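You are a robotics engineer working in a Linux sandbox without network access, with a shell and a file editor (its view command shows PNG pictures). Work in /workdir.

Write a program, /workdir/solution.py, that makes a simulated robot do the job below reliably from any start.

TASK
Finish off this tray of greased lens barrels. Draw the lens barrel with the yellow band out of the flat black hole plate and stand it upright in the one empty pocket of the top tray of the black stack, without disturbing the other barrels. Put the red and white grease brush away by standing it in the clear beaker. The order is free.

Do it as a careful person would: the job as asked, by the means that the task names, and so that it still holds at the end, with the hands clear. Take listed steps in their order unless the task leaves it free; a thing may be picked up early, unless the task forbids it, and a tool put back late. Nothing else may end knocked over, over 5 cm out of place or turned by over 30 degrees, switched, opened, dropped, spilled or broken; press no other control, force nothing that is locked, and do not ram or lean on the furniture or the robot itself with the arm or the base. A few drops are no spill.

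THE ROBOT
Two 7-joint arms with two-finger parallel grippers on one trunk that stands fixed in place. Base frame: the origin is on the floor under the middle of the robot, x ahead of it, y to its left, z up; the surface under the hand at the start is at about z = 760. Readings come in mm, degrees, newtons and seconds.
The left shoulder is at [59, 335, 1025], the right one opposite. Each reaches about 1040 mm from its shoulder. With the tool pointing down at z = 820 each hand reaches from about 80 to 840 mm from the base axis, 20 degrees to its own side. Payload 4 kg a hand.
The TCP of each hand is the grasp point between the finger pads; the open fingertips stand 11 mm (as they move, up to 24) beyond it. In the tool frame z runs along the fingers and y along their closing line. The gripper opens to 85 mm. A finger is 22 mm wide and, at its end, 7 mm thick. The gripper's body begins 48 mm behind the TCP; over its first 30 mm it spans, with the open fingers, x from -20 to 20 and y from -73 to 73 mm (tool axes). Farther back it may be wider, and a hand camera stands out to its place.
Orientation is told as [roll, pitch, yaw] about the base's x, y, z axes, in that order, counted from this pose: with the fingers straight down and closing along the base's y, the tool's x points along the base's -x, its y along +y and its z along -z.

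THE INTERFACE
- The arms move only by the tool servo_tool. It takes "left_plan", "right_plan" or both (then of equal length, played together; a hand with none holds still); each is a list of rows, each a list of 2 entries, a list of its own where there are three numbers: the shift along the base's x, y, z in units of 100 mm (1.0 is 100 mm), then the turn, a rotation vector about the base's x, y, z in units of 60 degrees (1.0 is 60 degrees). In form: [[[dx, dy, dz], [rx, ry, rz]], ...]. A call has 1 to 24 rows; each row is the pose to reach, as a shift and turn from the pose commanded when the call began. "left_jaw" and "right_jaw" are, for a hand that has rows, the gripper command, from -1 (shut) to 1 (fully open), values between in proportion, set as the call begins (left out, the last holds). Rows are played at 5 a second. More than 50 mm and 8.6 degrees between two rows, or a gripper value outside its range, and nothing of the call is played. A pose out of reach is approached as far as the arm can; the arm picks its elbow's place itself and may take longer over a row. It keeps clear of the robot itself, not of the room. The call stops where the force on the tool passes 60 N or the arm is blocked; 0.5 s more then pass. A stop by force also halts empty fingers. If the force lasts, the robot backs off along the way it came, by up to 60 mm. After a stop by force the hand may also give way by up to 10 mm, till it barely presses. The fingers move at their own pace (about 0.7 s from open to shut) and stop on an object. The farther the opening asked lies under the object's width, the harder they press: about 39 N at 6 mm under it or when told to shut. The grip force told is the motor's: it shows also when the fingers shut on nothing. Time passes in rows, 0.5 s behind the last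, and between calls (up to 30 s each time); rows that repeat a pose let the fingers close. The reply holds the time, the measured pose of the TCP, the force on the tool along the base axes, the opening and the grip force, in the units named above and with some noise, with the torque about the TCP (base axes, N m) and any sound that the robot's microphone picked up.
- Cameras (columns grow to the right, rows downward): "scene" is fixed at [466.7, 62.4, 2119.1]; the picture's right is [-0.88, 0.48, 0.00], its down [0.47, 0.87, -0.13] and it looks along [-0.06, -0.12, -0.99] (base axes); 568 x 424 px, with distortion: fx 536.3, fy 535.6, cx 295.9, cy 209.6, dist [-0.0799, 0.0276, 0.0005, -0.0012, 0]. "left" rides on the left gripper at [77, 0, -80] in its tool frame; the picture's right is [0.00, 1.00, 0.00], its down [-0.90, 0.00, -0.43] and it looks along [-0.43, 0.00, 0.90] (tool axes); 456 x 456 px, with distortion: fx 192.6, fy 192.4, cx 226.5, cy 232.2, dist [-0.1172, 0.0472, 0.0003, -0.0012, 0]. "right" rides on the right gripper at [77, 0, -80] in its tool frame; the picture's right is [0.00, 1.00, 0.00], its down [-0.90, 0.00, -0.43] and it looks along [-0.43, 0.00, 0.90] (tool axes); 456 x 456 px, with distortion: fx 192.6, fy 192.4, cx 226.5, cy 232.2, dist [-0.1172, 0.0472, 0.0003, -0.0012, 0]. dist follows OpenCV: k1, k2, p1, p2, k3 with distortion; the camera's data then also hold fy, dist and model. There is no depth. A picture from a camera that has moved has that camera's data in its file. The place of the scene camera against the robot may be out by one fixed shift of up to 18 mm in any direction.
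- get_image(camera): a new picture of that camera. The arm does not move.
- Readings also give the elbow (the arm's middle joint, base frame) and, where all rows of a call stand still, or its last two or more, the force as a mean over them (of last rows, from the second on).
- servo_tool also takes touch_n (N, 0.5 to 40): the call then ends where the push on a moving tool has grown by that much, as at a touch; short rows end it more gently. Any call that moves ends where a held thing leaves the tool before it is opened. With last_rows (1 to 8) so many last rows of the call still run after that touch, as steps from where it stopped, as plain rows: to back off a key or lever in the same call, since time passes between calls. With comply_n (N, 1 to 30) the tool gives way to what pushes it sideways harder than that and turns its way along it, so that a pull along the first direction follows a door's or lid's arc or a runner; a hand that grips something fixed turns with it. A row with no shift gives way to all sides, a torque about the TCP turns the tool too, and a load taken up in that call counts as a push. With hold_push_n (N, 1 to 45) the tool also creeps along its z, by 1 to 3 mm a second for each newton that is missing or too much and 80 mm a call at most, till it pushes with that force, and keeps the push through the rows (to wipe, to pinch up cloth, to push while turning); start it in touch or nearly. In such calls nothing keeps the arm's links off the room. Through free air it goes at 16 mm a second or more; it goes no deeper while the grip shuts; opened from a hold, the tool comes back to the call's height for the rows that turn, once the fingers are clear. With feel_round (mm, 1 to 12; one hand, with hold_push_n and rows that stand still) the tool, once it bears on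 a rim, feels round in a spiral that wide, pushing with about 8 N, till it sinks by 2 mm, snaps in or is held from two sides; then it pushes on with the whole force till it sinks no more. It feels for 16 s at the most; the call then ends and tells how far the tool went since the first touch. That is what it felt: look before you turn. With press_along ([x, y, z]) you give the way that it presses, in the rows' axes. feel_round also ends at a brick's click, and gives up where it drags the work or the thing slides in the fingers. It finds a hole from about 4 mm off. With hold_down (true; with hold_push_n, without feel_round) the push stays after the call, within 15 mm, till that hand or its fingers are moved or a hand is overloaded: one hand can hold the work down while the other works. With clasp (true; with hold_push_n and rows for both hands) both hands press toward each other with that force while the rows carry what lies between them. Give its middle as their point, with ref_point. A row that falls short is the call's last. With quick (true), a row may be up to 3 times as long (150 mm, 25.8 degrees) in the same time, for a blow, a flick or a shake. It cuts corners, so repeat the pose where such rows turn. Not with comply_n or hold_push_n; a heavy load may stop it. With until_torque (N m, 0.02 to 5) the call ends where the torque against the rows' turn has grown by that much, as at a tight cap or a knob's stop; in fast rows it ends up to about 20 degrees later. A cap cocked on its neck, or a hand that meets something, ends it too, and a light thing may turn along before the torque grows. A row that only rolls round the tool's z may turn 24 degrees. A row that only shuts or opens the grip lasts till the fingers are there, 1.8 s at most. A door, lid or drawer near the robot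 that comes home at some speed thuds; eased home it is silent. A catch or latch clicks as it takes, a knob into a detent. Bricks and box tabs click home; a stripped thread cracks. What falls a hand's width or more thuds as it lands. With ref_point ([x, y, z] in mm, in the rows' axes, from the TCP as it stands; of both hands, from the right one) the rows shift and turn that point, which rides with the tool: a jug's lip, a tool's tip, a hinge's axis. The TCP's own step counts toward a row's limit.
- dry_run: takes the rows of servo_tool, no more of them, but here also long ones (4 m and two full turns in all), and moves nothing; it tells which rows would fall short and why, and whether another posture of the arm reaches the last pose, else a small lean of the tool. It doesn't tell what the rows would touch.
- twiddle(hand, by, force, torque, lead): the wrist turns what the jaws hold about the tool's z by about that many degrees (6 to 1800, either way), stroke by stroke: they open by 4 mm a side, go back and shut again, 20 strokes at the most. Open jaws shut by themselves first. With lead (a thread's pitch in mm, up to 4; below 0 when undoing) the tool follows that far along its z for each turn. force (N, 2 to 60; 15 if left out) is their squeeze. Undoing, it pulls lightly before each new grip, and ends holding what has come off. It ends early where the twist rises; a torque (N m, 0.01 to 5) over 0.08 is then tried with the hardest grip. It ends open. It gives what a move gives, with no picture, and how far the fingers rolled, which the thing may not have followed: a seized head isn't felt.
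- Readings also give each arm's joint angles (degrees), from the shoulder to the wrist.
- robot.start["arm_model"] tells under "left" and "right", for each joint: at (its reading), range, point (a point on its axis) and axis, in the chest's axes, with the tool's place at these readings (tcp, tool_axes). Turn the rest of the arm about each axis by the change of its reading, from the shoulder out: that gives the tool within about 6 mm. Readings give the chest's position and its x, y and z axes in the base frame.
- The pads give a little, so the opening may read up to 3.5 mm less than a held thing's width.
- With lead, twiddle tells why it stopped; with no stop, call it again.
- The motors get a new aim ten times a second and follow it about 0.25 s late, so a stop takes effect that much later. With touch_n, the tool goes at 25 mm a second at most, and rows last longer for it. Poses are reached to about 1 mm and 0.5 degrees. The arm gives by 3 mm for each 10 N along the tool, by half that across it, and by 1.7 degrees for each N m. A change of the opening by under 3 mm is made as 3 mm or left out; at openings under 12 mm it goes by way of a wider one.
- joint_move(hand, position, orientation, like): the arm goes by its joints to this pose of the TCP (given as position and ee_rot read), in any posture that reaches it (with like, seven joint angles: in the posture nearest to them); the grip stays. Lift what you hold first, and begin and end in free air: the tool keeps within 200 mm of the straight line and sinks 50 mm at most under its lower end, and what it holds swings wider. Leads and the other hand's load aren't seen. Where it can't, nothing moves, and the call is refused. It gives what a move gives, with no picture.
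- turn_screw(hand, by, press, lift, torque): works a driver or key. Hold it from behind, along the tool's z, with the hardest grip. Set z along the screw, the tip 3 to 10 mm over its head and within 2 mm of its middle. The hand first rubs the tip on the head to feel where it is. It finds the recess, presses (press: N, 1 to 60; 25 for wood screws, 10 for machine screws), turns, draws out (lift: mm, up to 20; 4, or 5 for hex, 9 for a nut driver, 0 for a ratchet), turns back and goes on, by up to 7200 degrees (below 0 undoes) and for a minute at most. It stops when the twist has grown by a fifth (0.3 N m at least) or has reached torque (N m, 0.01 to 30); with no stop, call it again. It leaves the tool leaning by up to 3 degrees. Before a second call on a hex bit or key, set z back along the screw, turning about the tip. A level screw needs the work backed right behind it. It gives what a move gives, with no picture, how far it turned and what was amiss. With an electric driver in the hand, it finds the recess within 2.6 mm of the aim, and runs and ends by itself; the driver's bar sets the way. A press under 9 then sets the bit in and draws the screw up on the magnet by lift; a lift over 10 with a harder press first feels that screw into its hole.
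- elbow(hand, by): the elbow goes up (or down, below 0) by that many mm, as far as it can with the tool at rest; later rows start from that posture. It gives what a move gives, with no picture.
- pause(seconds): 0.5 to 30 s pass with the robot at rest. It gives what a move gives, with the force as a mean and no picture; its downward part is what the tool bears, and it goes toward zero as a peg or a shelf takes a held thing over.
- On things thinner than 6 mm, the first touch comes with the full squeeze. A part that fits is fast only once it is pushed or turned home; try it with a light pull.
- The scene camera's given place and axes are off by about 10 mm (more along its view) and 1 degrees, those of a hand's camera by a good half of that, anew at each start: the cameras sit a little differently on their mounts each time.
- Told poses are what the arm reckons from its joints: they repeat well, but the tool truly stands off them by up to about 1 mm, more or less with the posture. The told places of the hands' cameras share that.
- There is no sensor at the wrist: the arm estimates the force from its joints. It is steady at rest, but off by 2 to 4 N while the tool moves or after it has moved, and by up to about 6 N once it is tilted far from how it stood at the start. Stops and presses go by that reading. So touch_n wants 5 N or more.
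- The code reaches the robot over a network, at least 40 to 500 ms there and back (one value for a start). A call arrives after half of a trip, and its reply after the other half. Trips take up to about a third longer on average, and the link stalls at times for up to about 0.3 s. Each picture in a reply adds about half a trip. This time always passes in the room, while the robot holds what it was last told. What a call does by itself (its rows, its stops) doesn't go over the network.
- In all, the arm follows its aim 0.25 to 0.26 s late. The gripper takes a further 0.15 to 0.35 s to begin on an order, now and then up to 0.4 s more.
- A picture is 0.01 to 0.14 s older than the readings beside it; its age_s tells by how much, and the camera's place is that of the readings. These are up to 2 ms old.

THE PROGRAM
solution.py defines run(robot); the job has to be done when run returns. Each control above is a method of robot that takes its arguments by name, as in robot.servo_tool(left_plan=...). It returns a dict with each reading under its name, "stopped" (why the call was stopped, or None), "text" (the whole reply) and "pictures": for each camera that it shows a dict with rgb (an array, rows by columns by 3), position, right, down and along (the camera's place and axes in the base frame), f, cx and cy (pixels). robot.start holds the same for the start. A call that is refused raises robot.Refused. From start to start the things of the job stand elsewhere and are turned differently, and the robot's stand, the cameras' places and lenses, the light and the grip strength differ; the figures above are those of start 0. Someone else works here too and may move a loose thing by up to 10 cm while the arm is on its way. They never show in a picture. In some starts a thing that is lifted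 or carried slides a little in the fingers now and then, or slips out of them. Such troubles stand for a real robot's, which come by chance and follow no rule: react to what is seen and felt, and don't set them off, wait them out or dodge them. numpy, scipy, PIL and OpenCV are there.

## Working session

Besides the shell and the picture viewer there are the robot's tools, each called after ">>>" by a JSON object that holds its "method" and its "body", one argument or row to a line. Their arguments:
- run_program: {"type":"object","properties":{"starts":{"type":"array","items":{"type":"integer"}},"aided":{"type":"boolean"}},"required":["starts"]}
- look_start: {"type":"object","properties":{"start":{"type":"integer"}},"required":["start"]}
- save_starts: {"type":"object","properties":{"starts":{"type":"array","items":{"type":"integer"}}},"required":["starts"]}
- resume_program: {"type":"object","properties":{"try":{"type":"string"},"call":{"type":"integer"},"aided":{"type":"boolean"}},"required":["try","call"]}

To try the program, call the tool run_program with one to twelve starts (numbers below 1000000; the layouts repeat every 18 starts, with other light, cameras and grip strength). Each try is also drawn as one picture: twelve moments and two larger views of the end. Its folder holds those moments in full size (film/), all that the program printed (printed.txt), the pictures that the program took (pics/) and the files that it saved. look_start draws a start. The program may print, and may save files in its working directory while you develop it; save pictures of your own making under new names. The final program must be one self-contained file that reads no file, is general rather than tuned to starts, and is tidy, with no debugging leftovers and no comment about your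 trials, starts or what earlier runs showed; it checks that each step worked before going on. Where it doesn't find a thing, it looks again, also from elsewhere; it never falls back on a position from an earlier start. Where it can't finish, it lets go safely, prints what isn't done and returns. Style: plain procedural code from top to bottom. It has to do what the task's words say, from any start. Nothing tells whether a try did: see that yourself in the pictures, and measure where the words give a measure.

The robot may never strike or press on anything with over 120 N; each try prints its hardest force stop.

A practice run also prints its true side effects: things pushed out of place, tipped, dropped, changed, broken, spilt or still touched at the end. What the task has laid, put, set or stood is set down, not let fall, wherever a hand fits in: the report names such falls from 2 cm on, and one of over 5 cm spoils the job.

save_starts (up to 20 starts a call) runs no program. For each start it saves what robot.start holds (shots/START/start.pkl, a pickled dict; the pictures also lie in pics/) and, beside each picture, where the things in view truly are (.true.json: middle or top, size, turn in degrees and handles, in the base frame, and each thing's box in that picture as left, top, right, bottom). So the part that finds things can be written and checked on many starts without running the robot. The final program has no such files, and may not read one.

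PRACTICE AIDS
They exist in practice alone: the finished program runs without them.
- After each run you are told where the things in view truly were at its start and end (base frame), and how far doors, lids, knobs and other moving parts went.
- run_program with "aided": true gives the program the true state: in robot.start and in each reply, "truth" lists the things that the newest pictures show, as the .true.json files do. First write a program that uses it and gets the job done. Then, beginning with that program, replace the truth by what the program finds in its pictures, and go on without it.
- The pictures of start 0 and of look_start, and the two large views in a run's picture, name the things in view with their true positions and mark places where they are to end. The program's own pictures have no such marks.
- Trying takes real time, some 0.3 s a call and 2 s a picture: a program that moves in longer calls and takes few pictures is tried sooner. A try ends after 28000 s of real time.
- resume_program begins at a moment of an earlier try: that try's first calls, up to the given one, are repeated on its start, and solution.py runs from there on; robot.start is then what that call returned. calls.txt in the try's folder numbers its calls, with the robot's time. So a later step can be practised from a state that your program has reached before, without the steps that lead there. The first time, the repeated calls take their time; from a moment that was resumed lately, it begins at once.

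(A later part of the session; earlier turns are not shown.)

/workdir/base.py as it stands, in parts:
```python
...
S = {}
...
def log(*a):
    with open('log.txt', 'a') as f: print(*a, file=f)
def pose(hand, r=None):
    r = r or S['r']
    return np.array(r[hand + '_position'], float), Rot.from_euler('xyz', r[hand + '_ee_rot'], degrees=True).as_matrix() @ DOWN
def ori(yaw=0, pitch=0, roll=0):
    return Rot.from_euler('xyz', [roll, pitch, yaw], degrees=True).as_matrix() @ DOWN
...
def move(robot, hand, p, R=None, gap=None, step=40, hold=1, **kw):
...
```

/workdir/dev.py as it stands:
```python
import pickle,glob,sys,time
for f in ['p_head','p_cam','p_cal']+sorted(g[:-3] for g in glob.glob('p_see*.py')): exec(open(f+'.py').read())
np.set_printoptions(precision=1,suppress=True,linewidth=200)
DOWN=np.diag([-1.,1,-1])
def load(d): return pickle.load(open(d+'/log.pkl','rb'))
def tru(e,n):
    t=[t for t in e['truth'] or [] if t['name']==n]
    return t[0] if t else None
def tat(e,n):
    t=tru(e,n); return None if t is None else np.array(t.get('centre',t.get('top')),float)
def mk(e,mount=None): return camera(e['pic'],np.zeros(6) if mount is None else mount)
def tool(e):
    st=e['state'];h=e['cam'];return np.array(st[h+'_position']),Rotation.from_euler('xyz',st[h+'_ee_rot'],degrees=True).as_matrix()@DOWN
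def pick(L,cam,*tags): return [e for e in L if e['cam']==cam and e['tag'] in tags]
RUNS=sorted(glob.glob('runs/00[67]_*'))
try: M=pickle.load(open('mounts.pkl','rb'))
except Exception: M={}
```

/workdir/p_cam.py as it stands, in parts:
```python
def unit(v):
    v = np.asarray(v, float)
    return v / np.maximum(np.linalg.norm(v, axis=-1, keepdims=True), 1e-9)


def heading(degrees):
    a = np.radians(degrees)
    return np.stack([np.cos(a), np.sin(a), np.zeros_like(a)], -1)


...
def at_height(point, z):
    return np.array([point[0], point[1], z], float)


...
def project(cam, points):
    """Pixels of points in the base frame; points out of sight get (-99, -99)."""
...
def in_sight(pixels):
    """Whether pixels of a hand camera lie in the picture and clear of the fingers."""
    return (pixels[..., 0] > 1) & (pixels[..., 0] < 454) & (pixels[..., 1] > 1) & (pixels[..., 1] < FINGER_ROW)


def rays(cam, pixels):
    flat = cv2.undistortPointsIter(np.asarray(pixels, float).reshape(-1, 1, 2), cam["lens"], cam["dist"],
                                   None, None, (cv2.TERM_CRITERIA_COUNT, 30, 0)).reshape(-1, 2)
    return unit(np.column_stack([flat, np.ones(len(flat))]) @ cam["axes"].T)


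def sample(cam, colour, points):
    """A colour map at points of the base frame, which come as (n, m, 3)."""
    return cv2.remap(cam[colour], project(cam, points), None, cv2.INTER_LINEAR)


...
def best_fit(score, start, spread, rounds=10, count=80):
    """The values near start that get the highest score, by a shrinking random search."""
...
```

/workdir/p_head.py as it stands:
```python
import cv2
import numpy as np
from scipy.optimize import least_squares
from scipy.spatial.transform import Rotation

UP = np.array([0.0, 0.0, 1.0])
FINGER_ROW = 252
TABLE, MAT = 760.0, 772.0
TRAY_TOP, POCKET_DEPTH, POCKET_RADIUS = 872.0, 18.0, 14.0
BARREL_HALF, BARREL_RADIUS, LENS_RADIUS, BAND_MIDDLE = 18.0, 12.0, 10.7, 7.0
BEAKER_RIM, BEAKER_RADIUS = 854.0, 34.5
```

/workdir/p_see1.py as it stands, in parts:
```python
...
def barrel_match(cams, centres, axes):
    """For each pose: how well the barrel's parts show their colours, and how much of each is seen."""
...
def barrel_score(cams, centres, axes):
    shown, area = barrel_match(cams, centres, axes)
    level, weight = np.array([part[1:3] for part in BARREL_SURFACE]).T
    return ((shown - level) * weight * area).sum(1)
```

```bash
cd /workdir && cat >> p_see1.py <<'E'


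def blobs(mask):
    """The pixels of each patch of a mask, above the fingers."""
    count, labels = cv2.connectedComponents(mask[:FINGER_ROW + 10].astype(np.uint8))
    found = [np.argwhere(labels == i)[:, ::-1].astype(float) for i in range(1, count)]
    return [pixels for pixels in found if len(pixels) >= 6]


def meet(cam_a, rays_a, cam_b, rays_b):
    """Where pairs of rays come nearest to each other, and by how much they miss."""
    gap, cos = cam_b["place"] - cam_a["place"], (rays_a * rays_b).sum(-1)
    on_a, on_b = rays_a @ gap, rays_b @ gap
    sin2 = np.maximum(1 - cos ** 2, 1e-4)
    a = cam_a["place"] + rays_a * ((on_a - cos * on_b) / sin2)[..., None]
    b = cam_b["place"] + rays_b * ((cos * on_a - on_b) / sin2)[..., None]
    return (a + b) / 2, np.linalg.norm(a - b, axis=-1)


def band_spots(cams):
    """Places over the bench where two pictures agree on a small yellow patch beside something dark."""
    sights = []
    for cam in cams:
        beside_dark = cv2.dilate(cam["dark"], np.ones((7, 7))) > 0.6
        patches = [p for p in blobs(cv2.blur(cam["yellow"], (2, 2)) > 0.55) if np.ptp(p, axis=0).max() < 48
                   and beside_dark[tuple(p.T[::-1].astype(int))].mean() > 0.4]
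        sights.append([rays(cam, p.mean(0))[0] for p in patches])
    spots = []
    for i, j in combinations(range(len(cams)), 2):
        for ray_a, ray_b in product(sights[i], sights[j]):
            spot, miss = meet(cams[i], ray_a, cams[j], ray_b)
            if miss < 14 and TABLE - 10 < spot[2] < TRAY_TOP + 55 and all(np.linalg.norm(spot - s) > 12 for s in spots):
                spots.append(spot)
    return spots


def shows_barrel(cam, centre, axis):
    band, _, body, _ = barrel_match([cam], centre[None], axis[None])[0][0]
    return band > 0.42 and body > 0.5


def fit_barrel(cams, centre, axis, shift, turn):
    """The pose near the given one that suits the pictures best: middle, axis, score."""
    best, score = best_fit(lambda q: barrel_score(cams, q[:, :3] - BAND_MIDDLE * unit(q[:, 3:]), q[:, 3:]),
                           np.r_[centre + BAND_MIDDLE * axis, axis], np.r_[np.ones(3) * shift, np.ones(3) * turn], 12)
    return best[:3] - BAND_MIDDLE * unit(best[3:]), unit(best[3:]), score


def find_barrel(cams):
    """The banded barrel's middle and its axis toward the lens, however it stands or lies; None if not seen."""
    axes = np.repeat(np.vstack([UP, -UP, heading(np.arange(0, 360, 30))]), 30, axis=0)
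    jitter = np.random.default_rng(0).normal(size=axes.shape) * 4
    found = []
    for spot in band_spots(cams):
        seeing = [cam for cam in cams if in_sight(project(cam, spot))] or cams
        centres = spot - 8 * np.mean([unit(cam["place"] - spot) for cam in seeing], 0) + jitter - BAND_MIDDLE * axes
        scores = barrel_score(seeing, centres, axes).reshape(-1, 30)
        for k in np.argsort(-scores.max(1))[:3]:
            start = 30 * k + scores[k].argmax()
            centre, axis, score = fit_barrel(seeing, centres[start], axes[start], 3, 0.2)
            clear = [cam for cam in seeing if shows_barrel(cam, centre, axis)]
            if len(clear) >= 2:
                found.append((score * len(seeing), centre, axis, clear))
    if not found:
        return None
    _, centre, axis, clear = max(found, key=lambda f: f[0])
    if abs(axis[2]) > 0.97:
        return fit_barrel(clear, centre, UP * np.sign(axis[2]), 1.5, 0)[:2]
    if abs(axis[2]) < 0.2:
        return fit_barrel(clear, centre, unit(axis * [1, 1, 0]), 1.5, np.array([0.08, 0.08, 0]))[:2]
    return fit_barrel(clear, centre, axis, 1.5, 0.08)[:2]
E
cat > p_see3.py <<'E'
# Stretches of the brush from its handle's tip: colour map, from, to, weight on the brush, weight beside it.
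BRUSH_STRIPES = [("red", 2, 8, 1.0, -1.0), ("red", 11, 91, -0.3, 0.0), ("white", 11, 91, 0.3, -0.3),
                 ("red", 94, 148, 1.0, -1.0), ("red", 86, 92, -1.0, 0.0), ("red", 150, 158, -1.0, 0.0),
                 ("yellow", 193, 209, 0.6, -0.6), ("yellow", 184, 191, -0.6, 0.0)]
BRUSH_GRIP = 122.0


def brush_match(cams, grips, axes):
    """For each pose: the colour of each stretch on the brush and beside it."""
    axes = unit(axes)
    shown = np.zeros((2, len(grips), len(BRUSH_STRIPES)))
    for cam in cams:
        side = unit(np.cross(axes, cam["place"] - grips))
        for i, (colour, first, last, _, _) in enumerate(BRUSH_STRIPES):
            line = grips[:, None] + np.linspace(first, last, 12)[:, None] * axes[:, None] - BRUSH_GRIP * axes[:, None]
            across = [sample(cam, colour, line + off * side[:, None]).mean(1) for off in (-2, 0, 2, -7, 7)]
            shown[:, :, i] += np.mean(across[:3], 0), np.mean(across[3:], 0)
    return shown / len(cams)


def brush_score(cams, grips, axes):
    first, last, on, beside = np.array([stripe[1:] for stripe in BRUSH_STRIPES]).T
    shown = brush_match(cams, grips, axes)
    return (shown[0] * on + shown[1] * beside) @ (last - first + 8) / 100


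def shows_brush(cam, grip, axis):
    on, beside = brush_match([cam], grip[None], axis[None])[:, 0]
    return on[3] > 0.25 and on[3] - beside[3] > 0.06 and on[1] < 0.6 * on[3] and (on[2] > 0.4 or on[6] > 0.4)


def fit_brush(cams, grip, axis, shift, turn):
    """The pose near the given one that suits the pictures best: grip point, axis, score."""
    best, score = best_fit(lambda q: brush_score(cams, q[:, :3], q[:, 3:]),
                           np.r_[grip, axis], np.r_[np.ones(3) * shift, np.ones(3) * turn], 12)
    return best[:3], unit(best[3:]), score


def find_brush(cams):
    """The brush's grip point and its axis toward the bristles, however it lies or leans; None if not seen."""
    sights = []
    for cam in cams:
        ridge = cv2.morphologyEx(cv2.GaussianBlur(cam["red"], (0, 0), 0.7), cv2.MORPH_TOPHAT, np.ones((13, 13)))
        sights.append([])
        for pixels in blobs((ridge > 0.07) & (ridge > 0.45 * cv2.dilate(ridge, np.ones((7, 7)))) & (cam["red"] > 0.25)):
            middle = pixels.mean(0)
            _, spread, ways = np.linalg.svd(pixels - middle, full_matrices=False)
            reach = (pixels - middle) @ ways[0]
            if spread[0] > 2.5 * spread[1] and np.ptp(reach) > 10:
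                sights[-1].append(rays(cam, middle + np.outer([reach.min(), reach.max()], ways[0])))
    guesses = []
    for i, j in combinations(range(len(cams)), 2):
        for rays_a, rays_b, order in product(sights[i], sights[j], (1, -1)):
            ends, miss = meet(cams[i], rays_a, cams[j], rays_b[::order])
            if miss.max() < 7 and 40 < np.linalg.norm(ends[1] - ends[0]) < 72 and TABLE - 15 < ends[:, 2].mean() < 950:
                guesses += [np.r_[ends.mean(0), way * unit(ends[1] - ends[0])] for way in (1, -1)]
    if not guesses:
        return None
    guesses = np.array(guesses)
    found = []
    for guess in guesses[np.argsort(-brush_score(cams, guesses[:, :3], guesses[:, 3:]))[:6]]:
        grip, axis, score = fit_brush(cams, guess[:3], guess[3:], 2.5, 0.06)
        if sum(shows_brush(cam, grip, axis) for cam in cams) >= 2:
            found.append((score, grip, axis))
    return max(found, key=lambda f: f[0])[1:] if found else None
E
sed -i '1i from itertools import combinations, product\n' p_head.py
cat > t_find.py <<'E'
exec(open('dev.py').read())
np.set_printoptions(precision=2)
for d in RUNS:
    L=load(d); s=''
    es=pick(L,'left','cal'); cams=[mk(e,M[d,'left']) for e in es]; p=tat(es[0],'sample lens barrel')
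    t=time.time(); f=find_barrel(cams); s+=f'{len(band_spots(cams))} {(f[0]-p).round(1)} {f[1]} {time.time()-t:.1f}s'
    es=pick(L,'right','cal'); cams=[mk(e,M[d,'right']) for e in es]; T=tru(es[0],'grease brush'); u=heading(T['yaw']); g=T['centre']+17*u
    t=time.time(); f=find_brush(cams)
    loc=lambda v:np.array([v@u,v@np.cross(UP,u),v[2]])
    s+=f' | {loc(f[0]-g).round(1)} {np.degrees(loc(f[1])[1:]).round(1)} {time.time()-t:.1f}s' if f else ' | NONE'
    for tag in ('over920','over825'):
        c=[mk(e,M[d,'right']) for e in pick(L,'right',tag)[:1]]
        q=fit_brush(c,at_height(g+[1,1,0],765),u,np.array([2,2,0]),np.array([.03,.03,0])); s+=f' | {loc(q[0]-g)[:2].round(1)} {np.degrees(loc(q[1])[1]):.1f} {shows_brush(c[0],*q[:2])}'
    cams=[mk(e,M[d,e['cam']]) for e in L[-4:] if e['tag']=='done' and e['cam']!='scene']
    if len(cams)==2:
        f=find_brush(cams); T=tru(L[-3],'grease brush'); s+=f' | done {(f[0]-17*f[1]-T["centre"]).round()} {np.degrees(np.arcsin(f[1][2])):.0f} {T["tilt"]}' if f else 'NONE'
    print(d[9:].ljust(9),s)
E
python t_find.py; grep -h reach runs/00[67]*/log.txt | cut -c1-330
```

```text
start12   1 [-0.9  0.4 -0.1] [0. 0. 1.] 0.3s | [0.3 0.7 0.2] [ 0.3 -0.3] 1.2s | [0.  0.7] 0.4 True | [-1.  -0.2] 0.1 True | done [-2.  0. -1.] 59 59
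start14   1 [ 0.2  0.1 -0.4] [0. 0. 1.] 0.3s | [-1.  -1.6 -1.6] [ 0.  -0.1] 1.1s | [-0.2 -1.2] -0.1 True | [-0.7 -1.2] 0.1 True | done [-1. -0. -0.] 58 58
start15   1 [-0.7  1.3 -0.1] [0. 0. 1.] 0.3s | [-0.3  0.1  0.4] [-0.4 -0. ] 1.1s | [-1.  -0.1] -0.6 True | [-1.8 -0.4] -0.7 True | done [-1. -0. -1.] 58 59
start2    1 [-0.5 -0.1 -0.2] [0. 0. 1.] 0.3s | [-0.4 -1.1 -0.8] [-0.  -0.3] 1.1s | [-0.6 -0.9] -0.1 True | [-1.  -0.9] -0.0 True | done [ 0. -0. -1.] 59 59
start5    1 [-0.5 -0.1 -0.2] [0. 0. 1.] 0.3s | [-1.5 -0.3  0.9] [-0.4 -0.1] 1.1s | [-1.7 -0.2] -0.5 True | [-2.5 -0.8] -0.2 True | done [-1. -2. -0.] 58 60
start7    1 [-0.5  1.1 -0.3] [0. 0. 1.] 0.3s | [-0.2 -0.8 -0.4] [-0.1 -0.1] 1.1s | [-0.3 -0.5] 0.1 True | [-1.3 -1.2] 0.0 True | done [-0.  0. -1.] 57 59
start100  1 [ 0.1 -0.3  0.4] [0. 0. 1.] 0.3s | [-1.5  0.5  1.3] [-0.1 -0.3] 1.1s | [-2.3  0.5] -0.2 True | [-3.1  0. ] 0.0 True | done [-3. -1.  0.] 58 58
start1009 2 [-0.   0.1  0.1] [0. 0. 1.] 0.4s | [-0.6 -0.4  0.4] [-0.2 -0.1] 1.1s | [-0.8 -0.7] -0.2 True | [-1.7 -0.8] -0.1 True | done [-2.  0.  0.] 58 59
start201  1 [ 0.  -0.2 -0.8] [0. 0. 1.] 0.3s | [-0.4  0.1 -0.4] [-0.3  0.2] 1.1s | [-0.3  0.3] -0.3 True | [-0.9 -0.1] -0.3 True | done [-1.  2.  3.] -1 0
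start302  1 [-0.5 -0.6 -0.8] [0. 0. 1.] 0.3s | [-0.7 -0.1  0.3] [ 0.  -0.2] 1.1s | [-0.9  0.1] 0.2 True | [-1.7 -0.2] 0.1 True | done [-2. -0.  0.] 59 58
start403  1 [-0.5 -0.9 -0.4] [0. 0. 1.] 0.3s | [-1.2 -1.  -0.6] [-0.5 -0.1] 1.1s | [-1.5 -1. ] -0.5 True | [-2.  -1.2] -0.4 True
start504  1 [-0.1 -0.3 -0.3] [0. 0. 1.] 0.3s | [-0.9  0.3  0.6] [ 0.1 -0.1] 1.1s | [-1.1  0.8] 0.1 True | [-1.6  0.3] 0.2 True | done [-0.  0. -1.] 58 59
start605  2 [-0.7  1.3 -1.2] [0. 0. 1.] 0.4s | [-0.5 -0.3  0.6] [-0.   0.1] 1.1s | [-0.8 -0.5] -0.1 True | [-1.6 -0.3] -0.0 True | done [-1. -0. -1.] 58 59
start706  1 [-0.1 -0.2 -1.5] [0. 0. 1.] 0.3s | [-0.7 -0.6  0.4] [-0.  -0.2] 1.1s | [-0.8 -0.6] -0.1 True | [-1.4 -0.5] 0.0 True | done [-1.  0. -1.] 58 59
start807  1 [-0.2  0.7 -0.7] [0. 0. 1.] 0.3s | [-0.5 -0.4  1.2] [-0.5 -0.1] 1.1s | [-0.8 -0.2] -0.4 True | [-1.9 -0.6] -0.5 True | done [-1. -1. -0.] 59 59
start908  1 [ 0.1 -0.8 -0.4] [0. 0. 1.] 0.3s | [-0.6 -0.2 -0. ] [-0.3  0.1] 1.1s | [-0.6 -0.3] -0.4 True | [-1.1 -0.2] -0.2 True | done [-1. -1.  0.] 58 59
move left [ 846.6   94.2 1051. ] -> [807.9, 114.7, 1054.7] [-0.2, -22.9, -18.3] gap 85.2 0.1  t 115.3 [ 10.  63. -68.  13.  64.  88. 175.] ['left hand out of reach, approached as far as the arm can: row 13 (row 13: joint 7 at its end (1 is at the shoulder); short by 6.0 mm and 0.0 degrees)']
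move left [ 657.8  287.  1077.3] -> [650.9, 277.0, 1070.9] [0.2, 7.7, -0.1] gap 85.1 0.1  t 22.8 [  0.  55. -32.  17.  26. 118. 170.] ['left hand out of reach, approached as far as the arm can: row 7 (row 7: joint 6 at its end (1 is at the shoulder); short by 14.0 mm and 2.0 degrees)']
move left [ 838.6   92.2 1051. ] -> [809.7, 107.8, 1053.3] [-0.3, -23.3, -18.8] gap 85.1 0.1  t 110.7 [ 12.  63. -65.  12.  61.  88. 176.] ['left hand out of reach, approached as far as the arm can: row 14 (row 14: joint 7 at its end (1 is at the shoulder); short by 33.0 mm and 2.0 degrees)']
move left [ 861.6   90.2 1051. ] -> [804.8, 119.5, 1056.3] [-0.4, -22.1, -17.4] gap 85.1 0.1  t 88.9 [ 11.  63. -68.  11.  65.  90. 175.] ['left hand out of reach, approached as far as the arm can: row 13 (row 13: joint 7 at its end (1 is at the shoulder); short by 26.0 mm and 1.0 degrees)']
move right [ 498.8 -166.7  908.2] -> [506.6, -175.5, 911.8] [0.3, 54.0, -155.2] gap 8.4 41.2  t 107.3 [-36.  63. -84. 145. -43. -69.  74.] ['right hand out of reach, approached as far as the arm can: row 5 (row 5: joint 4 at its end (1 is at the shoulder); short by 13.0 mm and 1.0 degrees)']
```

```bash
cd /workdir
cat > aid4.py <<'E'
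def dry(robot, hand, goals):
    p0, R0 = pose(hand)
    rows = [[list((np.array(g[:3]) - p0) / 100), list(Rot.from_matrix(ori(g[3], g[4]) @ R0.T).as_rotvec(degrees=True) / 60)] for g in goals]
    t = time.time()
    r = robot.dry_run(**{hand + '_plan': rows})
    return r, time.time() - t
def run(robot):
    S['r'] = robot.start
    move(robot, 'right', [380, -340, 1100])
    r, t = dry(robot, 'left', [[450, 100, 960, 30, 0], [450, 100, 820, 30, 0]]); print({k: str(v)[:300] for k, v in r.items() if k != 'truth'}, t)
    r, t = dry(robot, 'left', [[450, 100, 960, -60, 0], [450, 100, 820, -120, 0]]); print(r['text'], r.get('stopped'), t)
    r, t = dry(robot, 'left', [[950, 100, 960, 30, 0], [450, 100, 820, 30, 0]]); print(r['text'], r.get('stopped'), t)
    for x, y in [(330, 60), (480, 100)]:
        for p in (-40, 0, 62):
            s = ''
            for yaw in range(-30, 331, 30):
                g = [[x, y, 960, a, 0] for a in np.linspace(0, yaw, 5)[1:]] + [[x, y, 960, yaw, p], [x, y, 805, yaw, p]]
                r, t = dry(robot, 'left', g); log(x, y, p, yaw, r['text'])
                s += ' %d%s' % (yaw, '-' if 'short' in r['text'] else '+')
            print(x, y, p, s, round(t, 2))
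E
cat base.py aid4.py > solution.py
```

```text
(no output)
```

>>> {"method": "run_program", "body": {
  "starts": [1],
  "aided": true
}}

```text
start 1: the program ran to its end; ended at 21 s after 82 calls; force stops 0; side effects: none; picture: runs/009_start1/film.png
truly, at the start (base frame, mm): sample lens barrel middle [484.0, 44.0, 790.0], turned -90.0 degrees; front right pocket top [488.0, 167.0, 854.0], turned -77.0 degrees; grease brush middle [434.0, -211.0, 764.0], turned 65.0 degrees; beaker top [750.0, -170.0, 764.0], turned -90.0 degrees; lens barrel middle [478.0, 211.0, 872.0], turned -90.0 degrees; lens barrel middle [468.0, 255.0, 872.0], turned -90.0 degrees; lens barrel middle [533.0, 178.0, 872.0], turned -90.0 degrees; lens barrel middle [523.0, 222.0, 872.0], turned -90.0 degrees; lens barrel middle [513.0, 265.0, 872.0], turned -90.0 degrees; lens barrel middle [458.0, 299.0, 872.0], turned -90.0 degrees; lens barrel middle [578.0, 188.0, 872.0], turned -90.0 degrees; lens barrel middle [568.0, 232.0, 872.0], turned -90.0 degrees; lens barrel middle [503.0, 309.0, 872.0], turned -90.0 degrees; lens barrel middle [558.0, 276.0, 872.0], turned -90.0 degrees; top blister tray middle [562.0, 253.0, 862.0], turned -77.0 degrees; lens barrel middle [548.0, 320.0, 872.0], turned -90.0 degrees
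truly, at the end (base frame, mm): sample lens barrel middle [484.0, 44.0, 790.0], turned -90.0 degrees; front right pocket top [488.0, 167.0, 854.0], turned -77.0 degrees; grease brush middle [434.0, -211.0, 764.0], turned 65.0 degrees; beaker top [750.0, -170.0, 764.0], turned -90.0 degrees; lens barrel middle [478.0, 211.0, 872.0], turned -90.0 degrees; lens barrel middle [468.0, 255.0, 872.0], turned -90.0 degrees; lens barrel middle [533.0, 178.0, 872.0], turned -90.0 degrees; lens barrel middle [523.0, 222.0, 872.0], turned -90.0 degrees; lens barrel middle [513.0, 265.0, 872.0], turned -90.0 degrees; lens barrel middle [458.0, 299.0, 872.0], turned -90.0 degrees; lens barrel middle [578.0, 188.0, 872.0], turned -90.0 degrees; lens barrel middle [568.0, 232.0, 872.0], turned -90.0 degrees; lens barrel middle [503.0, 309.0, 872.0], turned -90.0 degrees; lens barrel middle [558.0, 276.0, 872.0], turned -90.0 degrees; top blister tray middle [562.0, 253.0, 862.0], turned -77.0 degrees; lens barrel middle [548.0, 320.0, 872.0], turned -90.0 degrees
{'stopped': 'None', 'text': 'every row is in reach', 'every row is in reach': '', 'pictures': '{}'} 0.20021367073059082
left hand would fall short: row 2 (row 2: joint 6, 7 at its end (1 is at the shoulder); short by 67.0 mm and 29.0 degrees; another posture of the arm reaches the last pose) None 0.3451831340789795
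left hand would fall short: row 1, 2 (row 1: joint 4 at its end (1 is at the shoulder); short by 257.0 mm and 15.0 degrees; another posture of the arm reaches the last pose) None 0.3674170970916748
330 60 -40  -30- 0+ 30+ 60+ 90+ 120+ 150+ 180- 210- 240- 270- 300- 330- 1.29
330 60 0  -30+ 0+ 30+ 60+ 90+ 120+ 150+ 180- 210- 240- 270- 300- 330+ 0.26
330 60 62  -30- 0+ 30+ 60+ 90+ 120- 150- 180- 210- 240- 270- 300- 330- 1.06
480 100 -40  -30+ 0+ 30+ 60+ 90+ 120+ 150- 180- 210- 240- 270- 300- 330- 0.85
480 100 0  -30+ 0+ 30+ 60+ 90+ 120+ 150+ 180- 210- 240- 270- 300- 330- 0.9
480 100 62  -30- 0- 30+ 60+ 90+ 120+ 150- 180- 210- 240- 270- 300- 330- 1.06
```

```bash
cd /workdir && grep -E "^(480 100|330 60 62)" runs/009_start1/log.txt | cut -c1-260; grep -h "^move left" runs/007_start100/log.txt | head -6 | cut -c1-200;  grep -h "^move right" runs/007_start100/log.txt | head -8 | cut -c1-200; python -c "
import pickle;s=pickle.load(open('runs/007_start100/start.pkl','rb'))
for h in ('left','right'): print([j['range'] for j in s['arm_model'][h]['joints']] if 'joints' in s['arm_model'][h] else s['arm_model'][h])"
```

```text
330 60 62 -30 left hand would fall short: row 5, 6 (row 5: joint 6 at its end (1 is at the shoulder); short by 1.0 mm and 9.0 degrees; another posture of the arm reaches the last pose)
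330 60 62 0 every row is in reach
330 60 62 30 every row is in reach
330 60 62 60 every row is in reach
330 60 62 90 every row is in reach
330 60 62 120 left hand would fall short: row 5, 6 (row 5: joint 4 at its end (1 is at the shoulder); short by 0.0 mm and 20.0 degrees; no clear posture reaches the last pose from here; it does with the tool turned by [-26.0, -15.0, 0.0] degrees about the base
330 60 62 150 left hand would fall short: row 5, 6 (row 5: joint 4 at its end (1 is at the shoulder); short by 0.0 mm and 23.0 degrees; no clear posture reaches the last pose from here; it does with the tool turned by [12.0, -7.0, 26.0] degrees about the base 
330 60 62 180 left hand would fall short: row 4, 5, 6 (row 4: joint 6, 7 at its end (1 is at the shoulder); short by 1.0 mm and 65.0 degrees; another posture of the arm reaches the last pose)
330 60 62 210 left hand would fall short: row 4, 5, 6 (row 4: joint 6, 7 at its end (1 is at the shoulder); short by 2.0 mm and 35.0 degrees; another posture of the arm reaches the last pose)
330 60 62 240 left hand would fall short: row 3, 4, 5, 6 (row 3: joint 6, 7 at its end (1 is at the shoulder); short by 1.0 mm and 65.0 degrees; another posture of the arm reaches the last pose)
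330 60 62 270 left hand would fall short: row 3, 4, 5, 6 (row 3: joint 6, 7 at its end (1 is at the shoulder); short by 2.0 mm and 42.0 degrees; another posture of the arm reaches the last pose)
330 60 62 300 left hand would fall short: row 3, 4, 5, 6 (row 3: joint 6, 7 at its end (1 is at the shoulder); short by 1.0 mm and 20.0 degrees; another posture of the arm reaches the last pose)
330 60 62 330 left hand would fall short: row 5, 6 (row 5: joint 6 at its end (1 is at the shoulder); short by 0.0 mm and 9.0 degrees; another posture of the arm reaches the last pose)
480 100 -40 -30 every row is in reach
480 100 -40 0 every row is in reach
480 100 -40 30 every row is in reach
480 100 -40 60 every row is in reach
480 100 -40 90 every row is in reach
480 100 -40 120 every row is in reach
480 100 -40 150 left hand would fall short: row 5 (row 5: joint 6 at its end (1 is at the shoulder); short by 0.0 mm and 4.0 degrees; another posture of the arm reaches the last pose)
480 100 -40 180 left hand would fall short: row 4, 5, 6 (row 4: joint 6, 7 at its end (1 is at the shoulder); short by 2.0 mm and 97.0 degrees; another posture of the arm reaches the last pose)
480 100 -40 210 left hand would fall short: row 4, 5, 6 (row 4: joint 6, 7 at its end (1 is at the shoulder); short by 1.0 mm and 67.0 degrees; another posture of the arm reaches the last pose)
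480 100 -40 240 left hand would fall short: row 3, 4, 5, 6 (row 3: joint 6, 7 at its end (1 is at the shoulder); short by 1.0 mm and 97.0 degrees; another posture of the arm reaches the last pose)
480 100 -40 270 left hand would fall short: row 3, 4, 5, 6 (row 3: joint 6, 7 at its end (1 is at the shoulder); short by 1.0 mm and 75.0 degrees; another posture of the arm reaches the last pose)
480 100 -40 300 left hand would fall short: row 3, 4 (row 3: joint 6, 7 at its end (1 is at the shoulder); short by 2.0 mm and 52.0 degrees; another posture of the arm reaches the last pose)
480 100 -40 330 left hand would fall short: row 3, 4 (row 3: joint 6, 7 at its end (1 is at the shoulder); short by 1.0 mm and 29.0 degrees; another posture of the arm reaches the last pose)
480 100 0 -30 every row is in reach
480 100 0 0 every row is in reach
480 100 0 30 every row is in reach
480 100 0 60 every row is in reach
480 100 0 90 every row is in reach
480 100 0 120 every row is in reach
480 100 0 150 every row is in reach
480 100 0 180 left hand would fall short: row 4, 5, 6 (row 4: joint 6, 7 at its end (1 is at the shoulder); short by 2.0 mm and 97.0 degrees; another posture of the arm reaches the last pose)
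480 100 0 210 left hand would fall short: row 4, 5, 6 (row 4: joint 6, 7 at its end (1 is at the shoulder); short by 1.0 mm and 67.0 degrees; another posture of the arm reaches the last pose)
480 100 0 240 left hand would fall short: row 3, 4, 5, 6 (row 3: joint 6, 7 at its end (1 is at the shoulder); short by 1.0 mm and 97.0 degrees; another posture of the arm reaches the last pose)
480 100 0 270 left hand would fall short: row 3, 4, 5, 6 (row 3: joint 6, 7 at its end (1 is at the shoulder); short by 1.0 mm and 75.0 degrees; another posture of the arm reaches the last pose)
480 100 0 300 left hand would fall short: row 3, 4 (row 3: joint 6, 7 at its end (1 is at the shoulder); short by 2.0 mm and 52.0 degrees; another posture of the arm reaches the last pose)
480 100 0 330 left hand would fall short: row 3, 4 (row 3: joint 6, 7 at its end (1 is at the shoulder); short by 1.0 mm and 29.0 degrees; another posture of the arm reaches the last pose)
480 100 62 -30 left hand would fall short: row 5, 6 (row 5: joint 6, 7 at its end (1 is at the shoulder); short by 2.0 mm and 26.0 degrees; no clear posture reaches the last pose from here; it does with the tool turned by [-2.0, -23.0, -19.0] degrees about the
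480 100 62 0 left hand would fall short: row 5, 6 (row 5: joint 6 at its end (1 is at the shoulder); short by 0.0 mm and 21.0 degrees; no clear posture reaches the last pose from here; it does with the tool turned by [-5.0, -11.0, 9.0] degrees about the base a
480 100 62 30 every row is in reach
480 100 62 60 every row is in reach
480 100 62 90 every row is in reach
480 100 62 120 every row is in reach
480 100 62 150 left hand would fall short: row 5, 6 (row 5: joint 4 at its end (1 is at the shoulder); short by 0.0 mm and 4.0 degrees; no clear posture reaches the last pose from here; it does with the tool turned by [6.0, -4.0, 13.0] degrees about the base a
480 100 62 180 left hand would fall short: row 4, 5, 6 (row 4: joint 6, 7 at its end (1 is at the shoulder); short by 2.0 mm and 97.0 degrees; another posture of the arm reaches the last pose)
480 100 62 210 left hand would fall short: row 4, 5, 6 (row 4: joint 6, 7 at its end (1 is at the shoulder); short by 1.0 mm and 67.0 degrees; another posture of the arm reaches the last pose)
480 100 62 240 left hand would fall short: row 3, 4, 5, 6 (row 3: joint 6, 7 at its end (1 is at the shoulder); short by 1.0 mm and 97.0 degrees; another posture of the arm reaches the last pose)
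480 100 62 270 left hand would fall short: row 3, 4, 5, 6 (row 3: joint 6, 7 at its end (1 is at the shoulder); short by 1.0 mm and 75.0 degrees; another posture of the arm reaches the last pose)
480 100 62 300 left hand would fall short: row 3, 4, 5, 6 (row 3: joint 6, 7 at its end (1 is at the shoulder); short by 2.0 mm and 52.0 degrees; no clear posture reaches the last pose from here; it does with the tool turned by [-7.0, -10.0, -9.0] degrees abou
480 100 62 330 left hand would fall short: row 3, 4, 5, 6 (row 3: joint 6, 7 at its end (1 is at the shoulder); short by 1.0 mm and 29.0 degrees; no clear posture reaches the last pose from here; it does with the tool turned by [-2.0, -23.0, -19.0] degrees abo
move left [ 495.6   44.  1012.8] -> [495.4, 43.3, 1012.1] [0.1, 0.0, -0.1] gap 85.3 0.0  t 4.3 [ 16.  34. -33.  70.  18.  80. 133.] []
move left [459.4 -33.3 963.9] -> [459.5, -32.6, 964.2] [-0.1, -24.9, 60.2] gap 85.3 0.1  t 7.5 [ 50.  43. -11.  65.  29.  86.  56.] []
move left [499.4  49.5 954.8] -> [499.8, 50.0, 955.4] [-0.1, -0.1, 129.9] gap 85.3 0.1  t 10.8 [30. 33. -3. 78.  2. 69. 16.] []
move left [527.4 108.4 941.5] -> [527.1, 108.4, 942.0] [-0.1, 20.2, 70.0] gap 85.3 0.0  t 13.9 [ -2.  37. -26.  82.  -6.  64.  93.] []
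move left [434.   44.  940.9] -> [433.2, 42.7, 940.2] [-0.1, -25.2, 0.1] gap 85.3 0.2  t 17.5 [ 31.  21. -25. 111.  44.  43.  96.] []
move left [ 527.2  229.4 1066.5] -> [527.2, 230.6, 1066.8] [0.1, -0.1, 19.8] gap 85.3 0.1  t 20.2 [ -4.  26. -27.  72.  11.  84. 139.] []
move right [ 380 -340 1100] -> [380.1, -339.9, 1100.3] [0.0, 0.1, 0.0] gap 85.3 0.1  t 2.3 [-66.   7. -70.  94.   6.  84. 175.] []
move right [ 465.6 -191.  1002.8] -> [465.5, -190.6, 1002.3] [-0.1, 0.1, 0.0] gap 85.3 0.0  t 58.7 [-19.  30. -58.  90.  26.  75. 137.] []
move right [ 429.4 -113.7  953.9] -> [429.2, -113.4, 954.1] [-0.1, -25.3, -59.8] gap 85.3 0.1  t 62.0 [ 25.  30. -34.  96.  40.  76.  48.] []
move right [ 439.7 -250.3  931.5] -> [439.6, -251.5, 931.5] [0.0, 20.4, -120.3] gap 85.3 0.1  t 65.4 [-33.  17. -37. 119. -12.  37.  66.] []
move right [ 466.9 -191.   944.8] -> [467.1, -190.6, 944.9] [0.2, -0.2, -180.0] gap 85.3 0.0  t 68.4 [ 19.  22.   1.  98.  -0.  60. -18.] []
move right [ 615.1 -228.5 1002.3] -> [615.9, -228.9, 1002.4] [-0.1, 40.0, -156.8] gap 85.3 0.1  t 71.0 [-18.  19. -27. 109. -11.  16.  28.] []
move right [ 593.9 -153.1  915.4] -> [592.3, -152.8, 915.1] [0.5, 50.2, -155.8] gap 85.3 0.0  t 73.2 [ -4.  30. -25. 127.  -8. -25.  21.] []
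move right [ 441.2 -195.6  920. ] -> [441.7, -195.7, 920.5] [0.1, -0.1, -115.3] gap 22.4 0.0  t 76.3 [  2.  23. -24. 105.  12.  54.  34.] []
{'at': [-4.04, 14.04, -34.89, 83.44, 8.1, 85.04, 149.35], 'range': [[-175.0, 175.0], [-126.0, 126.0], [-175.0, 175.0], [2.0, 145.0], [-175.0, 175.0], [-117.0, 117.0], [-175.0, 175.0]], 'point': [[60.0, 330.0, -128.4], [59.6, 335.4, 0.0], [110.1, 345.3, 204.1], [157.8, 343.4, 409.1], [333.2, 231.9, 391.9], [423.8, 177.8, 382.7], [423.8, 177.9, 215.2]], 'axis': [[0.0, 0.0, -1.0], [-0.0705, 0.9975, 0.0], [0.242, 0.0171, 0.9701], [0.4957, 0.8573, -0.1388], [0.8563, -0.5092, -0.0868], [0.5112, 0.8594, 0.0016], [0.0006, 0.0015, -1.0]], 'slides': [False, False, False, False, False, False, False], 'tcp': [423.9, 178.1, 73.2], 'tool_axes': [[-1.0, 0.0017, -0.0006], [0.0017, 1.0, 0.0015], [0.0006, 0.0015, -1.0]]}
{'at': [-18.36, 12.73, -49.08, 77.52, 9.6, 94.09, 150.66], 'range': [[-175.0, 175.0], [-126.0, 126.0], [-175.0, 175.0], [2.0, 145.0], [-175.0, 175.0], [-117.0, 117.0], [-175.0, 175.0]], 'point': [[60.0, -330.0, -128.4], [58.3, -335.1, 0.0], [100.3, -355.8, 205.2], [141.2, -364.9, 411.5], [319.3, -257.6, 427.1], [411.3, -205.7, 434.5], [411.0, -205.6, 267.1]], 'axis': [[0.0, 0.0, 1.0], [0.3149, 0.9491, 0.0], [-0.2092, 0.0694, -0.9754], [-0.4933, 0.8538, 0.1665], [-0.8696, -0.4888, -0.0699], [-0.49, 0.8717, 0.0003], [0.0014, 0.0005, 1.0]], 'slides': [False, False, False, False, False, False, False], 'tcp': [410.8, -205.7, 125.0], 'tool_axes': [[-1.0, 0.0, 0.0014], [0.0, 1.0, -0.0005], [-0.0014, -0.0005, -1.0]]}
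```

```bash
cd /workdir && cat > t_lag.py <<'E'
exec(open('dev.py').read())
L=load('runs/007_start100')
for e in L:
    if e['cam']=='scene': continue
    p,R=tool(e); c=np.array(e['pic']['position'])
    print(e['tag'][:6],c-(p+R@[77,0,-80]),end='; ')
E
python t_lag.py; echo; grep -v "snap" runs/007_start100/log.txt | cut -c1-175 | sed -n '8,24p;32,60p'
```

```text
cal [ 0.2 -0.3  0.2]; cal [ 0.2 -0.3  0.7]; cal [-0.1 -0.9  0.5]; cal [ 0.1 -0.7 -0.1]; cal [ 0.6 -0.6  0.5]; tray [ 0.5 -0.8  0. ]; pocket [ 0.5 -0.4  0.5]; over95 [-0.2 -0.   0.5]; over85 [ 0.2 -0.3  0.3]; around [ 0.5 -0.1  0.7]; grippe [ 0.5 -0.3  0.6]; lifted [-0.2 -0.3  0.2]; held [ 0.1 -0.9 -0.1]; heldpo [-0.  -1.   0.7]; heldpo [ 0.1 -0.8  0.1]; abovep [-0.1 -0.8  0.3]; seated [ 0.1 -0.5  0.5]; done [ 0.2 -1.   0.3]; done [ 0.2 -0.6  0.4]; cal [-0.5 -0.2 -0. ]; cal [-0.3 -0.5  0.2]; cal [-0.2  0.3 -0.3]; cal [-0.5 -0.3 -0.3]; beaker [-0.7  0.1 -0.6]; beaker [ 0.3 -0.4  0.2]; over92 [-0.1 -0.4 -0.5]; over82 [-0.2 -0.5 -0.4]; around [-0.5 -0.1 -0.7]; grippe [-0.3 -0.1 -0.4]; lifted [-0.2 -0.  -0.5]; held [-0.5 -0.3 -0.7]; heldbe [-0.2  0.3 -0. ]; heldbe [-0.4 -0.2 -0.3]; leftbe [-0.2 -0.2  0.1]; aboveb [-0.5  0.  -0.5]; aboveb [-0.2 -0.4  0.1]; seated [-0.3 -0.1 -0.2]; done [-0.2 -0.5 -0.5]; done [-0.2 -0.4  0. ]; 
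move left [518.4 167.  965.9] -> [518.5, 166.6, 965.2] [0.0, 0.1, 0.1] gap 85.3 0.0  t 22.3 [  1.  31. -29.  84.  16.  69. 147.] []
move left [484.  44. 950.] -> [485.1, 43.7, 949.6] [0.0, 0.1, 0.2] gap 40.0 0.1  t 24.5 [ 17.  35. -29.  80.  18.  69. 132.] []
move left [484.  44. 850.] -> [483.3, 44.0, 850.9] [0.0, 0.1, 0.2] gap 40.0 0.0  t 26.5 [ 18.  42. -27.  88.  22.  55. 128.] []
move left [484.  44. 850.] -> [484.6, 44.5, 850.0] [0.0, 0.1, 0.2] gap 40.0 0.0  t 28.0 [ 18.  42. -27.  88.  22.  55. 128.] []
move left [484.  44. 817.] -> [483.1, 43.5, 817.0] [0.0, 0.1, 0.2] gap 40.0 0.1  t 30.4 [ 18.  45. -26.  90.  24.  50. 127.] []
move left [483.1  43.5 817. ] -> [483.2, 43.4, 817.4] [-0.1, 0.0, 0.2] gap 23.9 36.2  t 33.4 [ 18.  45. -26.  90.  24.  50. 127.] []
move left [484.  44. 835.] -> [484.4, 43.6, 834.6] [0.0, 0.1, 0.2] gap 23.9 36.6  t 35.7 [ 19.  43. -26.  89.  22.  53. 128.] []
    T sample lens barrel [485.0, 43.0, 807.0] -90.0 0
move left [484.  44. 950.] -> [484.2, 44.9, 950.4] [-0.1, 0.0, 0.2] gap 23.9 36.3  t 37.8 [ 16.  35. -30.  80.  18.  69. 132.] []
    T sample lens barrel [485.0, 44.0, 923.0] -90.0 0
move left [528. 167. 945.] -> [527.6, 167.3, 943.9] [0.0, 0.1, 0.2] gap 23.9 35.9  t 40.0 [  1.  34. -30.  84.  18.  67. 146.] []
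    T sample lens barrel [528.0, 167.0, 917.0] -90.0 0
move left [518. 167. 940.] -> [518.1, 166.8, 940.5] [-0.1, 0.1, 0.2] gap 23.9 36.5  t 41.7 [  1.  33. -30.  87.  17.  65. 146.] []
    T sample lens barrel [518.0, 167.0, 913.0] -90.0 0
move left [488.1 167.8 923.5] -> [488.2, 167.6, 923.8] [-0.1, 0.1, 0.2] gap 23.9 36.3  t 43.3 [  1.  30. -29.  94.  16.  60. 144.] []
    T sample lens barrel [489.0, 167.0, 896.0] -90.0 0
move left [488.1 167.8 895.5] -> [488.2, 167.3, 899.2] [-0.1, 0.1, 0.2] gap 23.9 36.8 stopped in row 10 (left hand): the force on the tool changed by as much as was asked; the
move right [ 439.7 -250.3  931.5] -> [439.6, -251.5, 931.5] [0.0, 20.4, -120.3] gap 85.3 0.1  t 65.4 [-33.  17. -37. 119. -12.  37.  66.] []
move right [ 466.9 -191.   944.8] -> [467.1, -190.6, 944.9] [0.2, -0.2, -180.0] gap 85.3 0.0  t 68.4 [ 19.  22.   1.  98.  -0.  60. -18.] []
move right [ 615.1 -228.5 1002.3] -> [615.9, -228.9, 1002.4] [-0.1, 40.0, -156.8] gap 85.3 0.1  t 71.0 [-18.  19. -27. 109. -11.  16.  28.] []
move right [ 593.9 -153.1  915.4] -> [592.3, -152.8, 915.1] [0.5, 50.2, -155.8] gap 85.3 0.0  t 73.2 [ -4.  30. -25. 127.  -8. -25.  21.] []
move right [ 441.2 -195.6  920. ] -> [441.7, -195.7, 920.5] [0.1, -0.1, -115.3] gap 22.4 0.0  t 76.3 [  2.  23. -24. 105.  12.  54.  34.] []
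move right [ 441.2 -195.6  825. ] -> [441.0, -195.2, 824.9] [-0.2, -0.2, -114.9] gap 22.4 0.0  t 78.3 [  5.  33. -20. 112.  17.  39.  30.] []
move right [ 441.2 -195.6  825. ] -> [441.8, -196.3, 825.2] [-0.1, -0.1, -114.9] gap 22.4 0.0  t 79.9 [  5.  33. -20. 112.  17.  39.  30.] []
move right [ 441.2 -195.6  778. ] -> [441.3, -194.9, 784.5] [-0.1, -0.2, -114.9] gap 22.4 0.1 stopped in row 16 (right hand): the force on the tool changed by as much as was a
move right [ 441.3 -194.9  786.5] -> [441.5, -195.1, 786.8] [-0.1, -0.1, -114.9] gap 22.4 0.1  t 84.9 [  7.  37. -17. 113.  19.  32.  27.] []
move right [ 441.5 -195.1  786.8] -> [441.3, -195.1, 786.6] [0.1, 0.3, -114.9] gap 8.4 36.8  t 87.9 [  7.  37. -17. 114.  20.  32.  27.] []
move right [ 441.2 -195.6  830. ] -> [440.9, -196.0, 830.2] [0.0, -0.1, -115.0] gap 8.4 36.4  t 90.3 [  5.  32. -20. 112.  17.  39.  30.] []
    T grease brush [434.0, -212.0, 808.0] 65.0 1
move right [ 441.2 -195.6  980. ] -> [441.3, -195.1, 980.0] [0.0, -0.1, -114.9] gap 8.4 36.7  t 92.5 [  1.  19. -25.  98.   9.  65.  37.] []
    T grease brush [435.0, -211.0, 958.0] 65.0 1
move right [ 645.5 -309.2  952.1] -> [646.0, -309.9, 951.1] [-0.1, 40.3, -156.6] gap 8.4 36.9  t 95.5 [-32.  30. -32. 108. -21.  12.  50.] []
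    T grease brush [648.0, -310.0, 923.0] 23.0 40
move right [ 548.9 -163.2  908.2] -> [548.5, -162.7, 908.5] [-0.1, 54.9, -156.7] gap 8.4 36.5  t 98.2 [-14.  35. -39. 139. -13. -44.  29.] []
    T grease brush [557.0, -160.0, 881.0] 23.0 55
move left [ 500  280 1080] -> [500.4, 279.8, 1079.8] [0.2, 20.0, 59.8] gap 84.8 0.0  t 101.3 [-29.  32. -46.  69.   4.  94. 108.] []
move left [614.3  65.  938.4] -> [614.2, 64.6, 938.4] [0.1, 64.9, 120.6] gap 84.8 0.1  t 104.4 [-38.  69. -73. 112. -36.  -8. 108.] []
move right [ 748.7 -169.6  997.6] -> [748.8, -169.2, 997.6] [-0.9, 80.1, -157.6] gap 8.4 36.6  t 107.0 [-22.  51. -42. 113.  11. -49.  26.] []
    T grease brush [767.0, -163.0, 977.0] 23.0 80
move right [ 748.7 -169.6  997.6] -> [748.7, -169.1, 997.5] [-0.9, 80.1, -157.6] gap 8.4 37.3  t 109.6 [-22.  51. -42. 113.  11. -49.  26.] []
move right [ 748.7 -169.6  937.6] -> [748.4, -169.6, 937.5] [1.4, 79.8, -154.8] gap 8.4 36.8  t 110.9 [-21.  59. -40. 112.  15. -55.  29.] []
    T grease brush [767.0, -163.0, 917.0] 26.0 80
move right [ 758.9 -165.1  895.1] -> [759.5, -165.5, 895.5] [0.4, 64.0, -156.2] gap 8.4 37.4  t 112.3 [-16.  54. -35. 106.   3. -33.  30.] []
    T grease brush [772.0, -161.0, 870.0] 24.0 64
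move right [ 758.9 -165.1  878.1] -> [759.9, -164.6, 883.5] [0.5, 64.3, -156.1] gap 8.4 37.3 stopped in row 10 (right hand): the force on the tool changed by as much as was as
    T grease brush [772.0, -161.0, 859.0] 24.0 63
```

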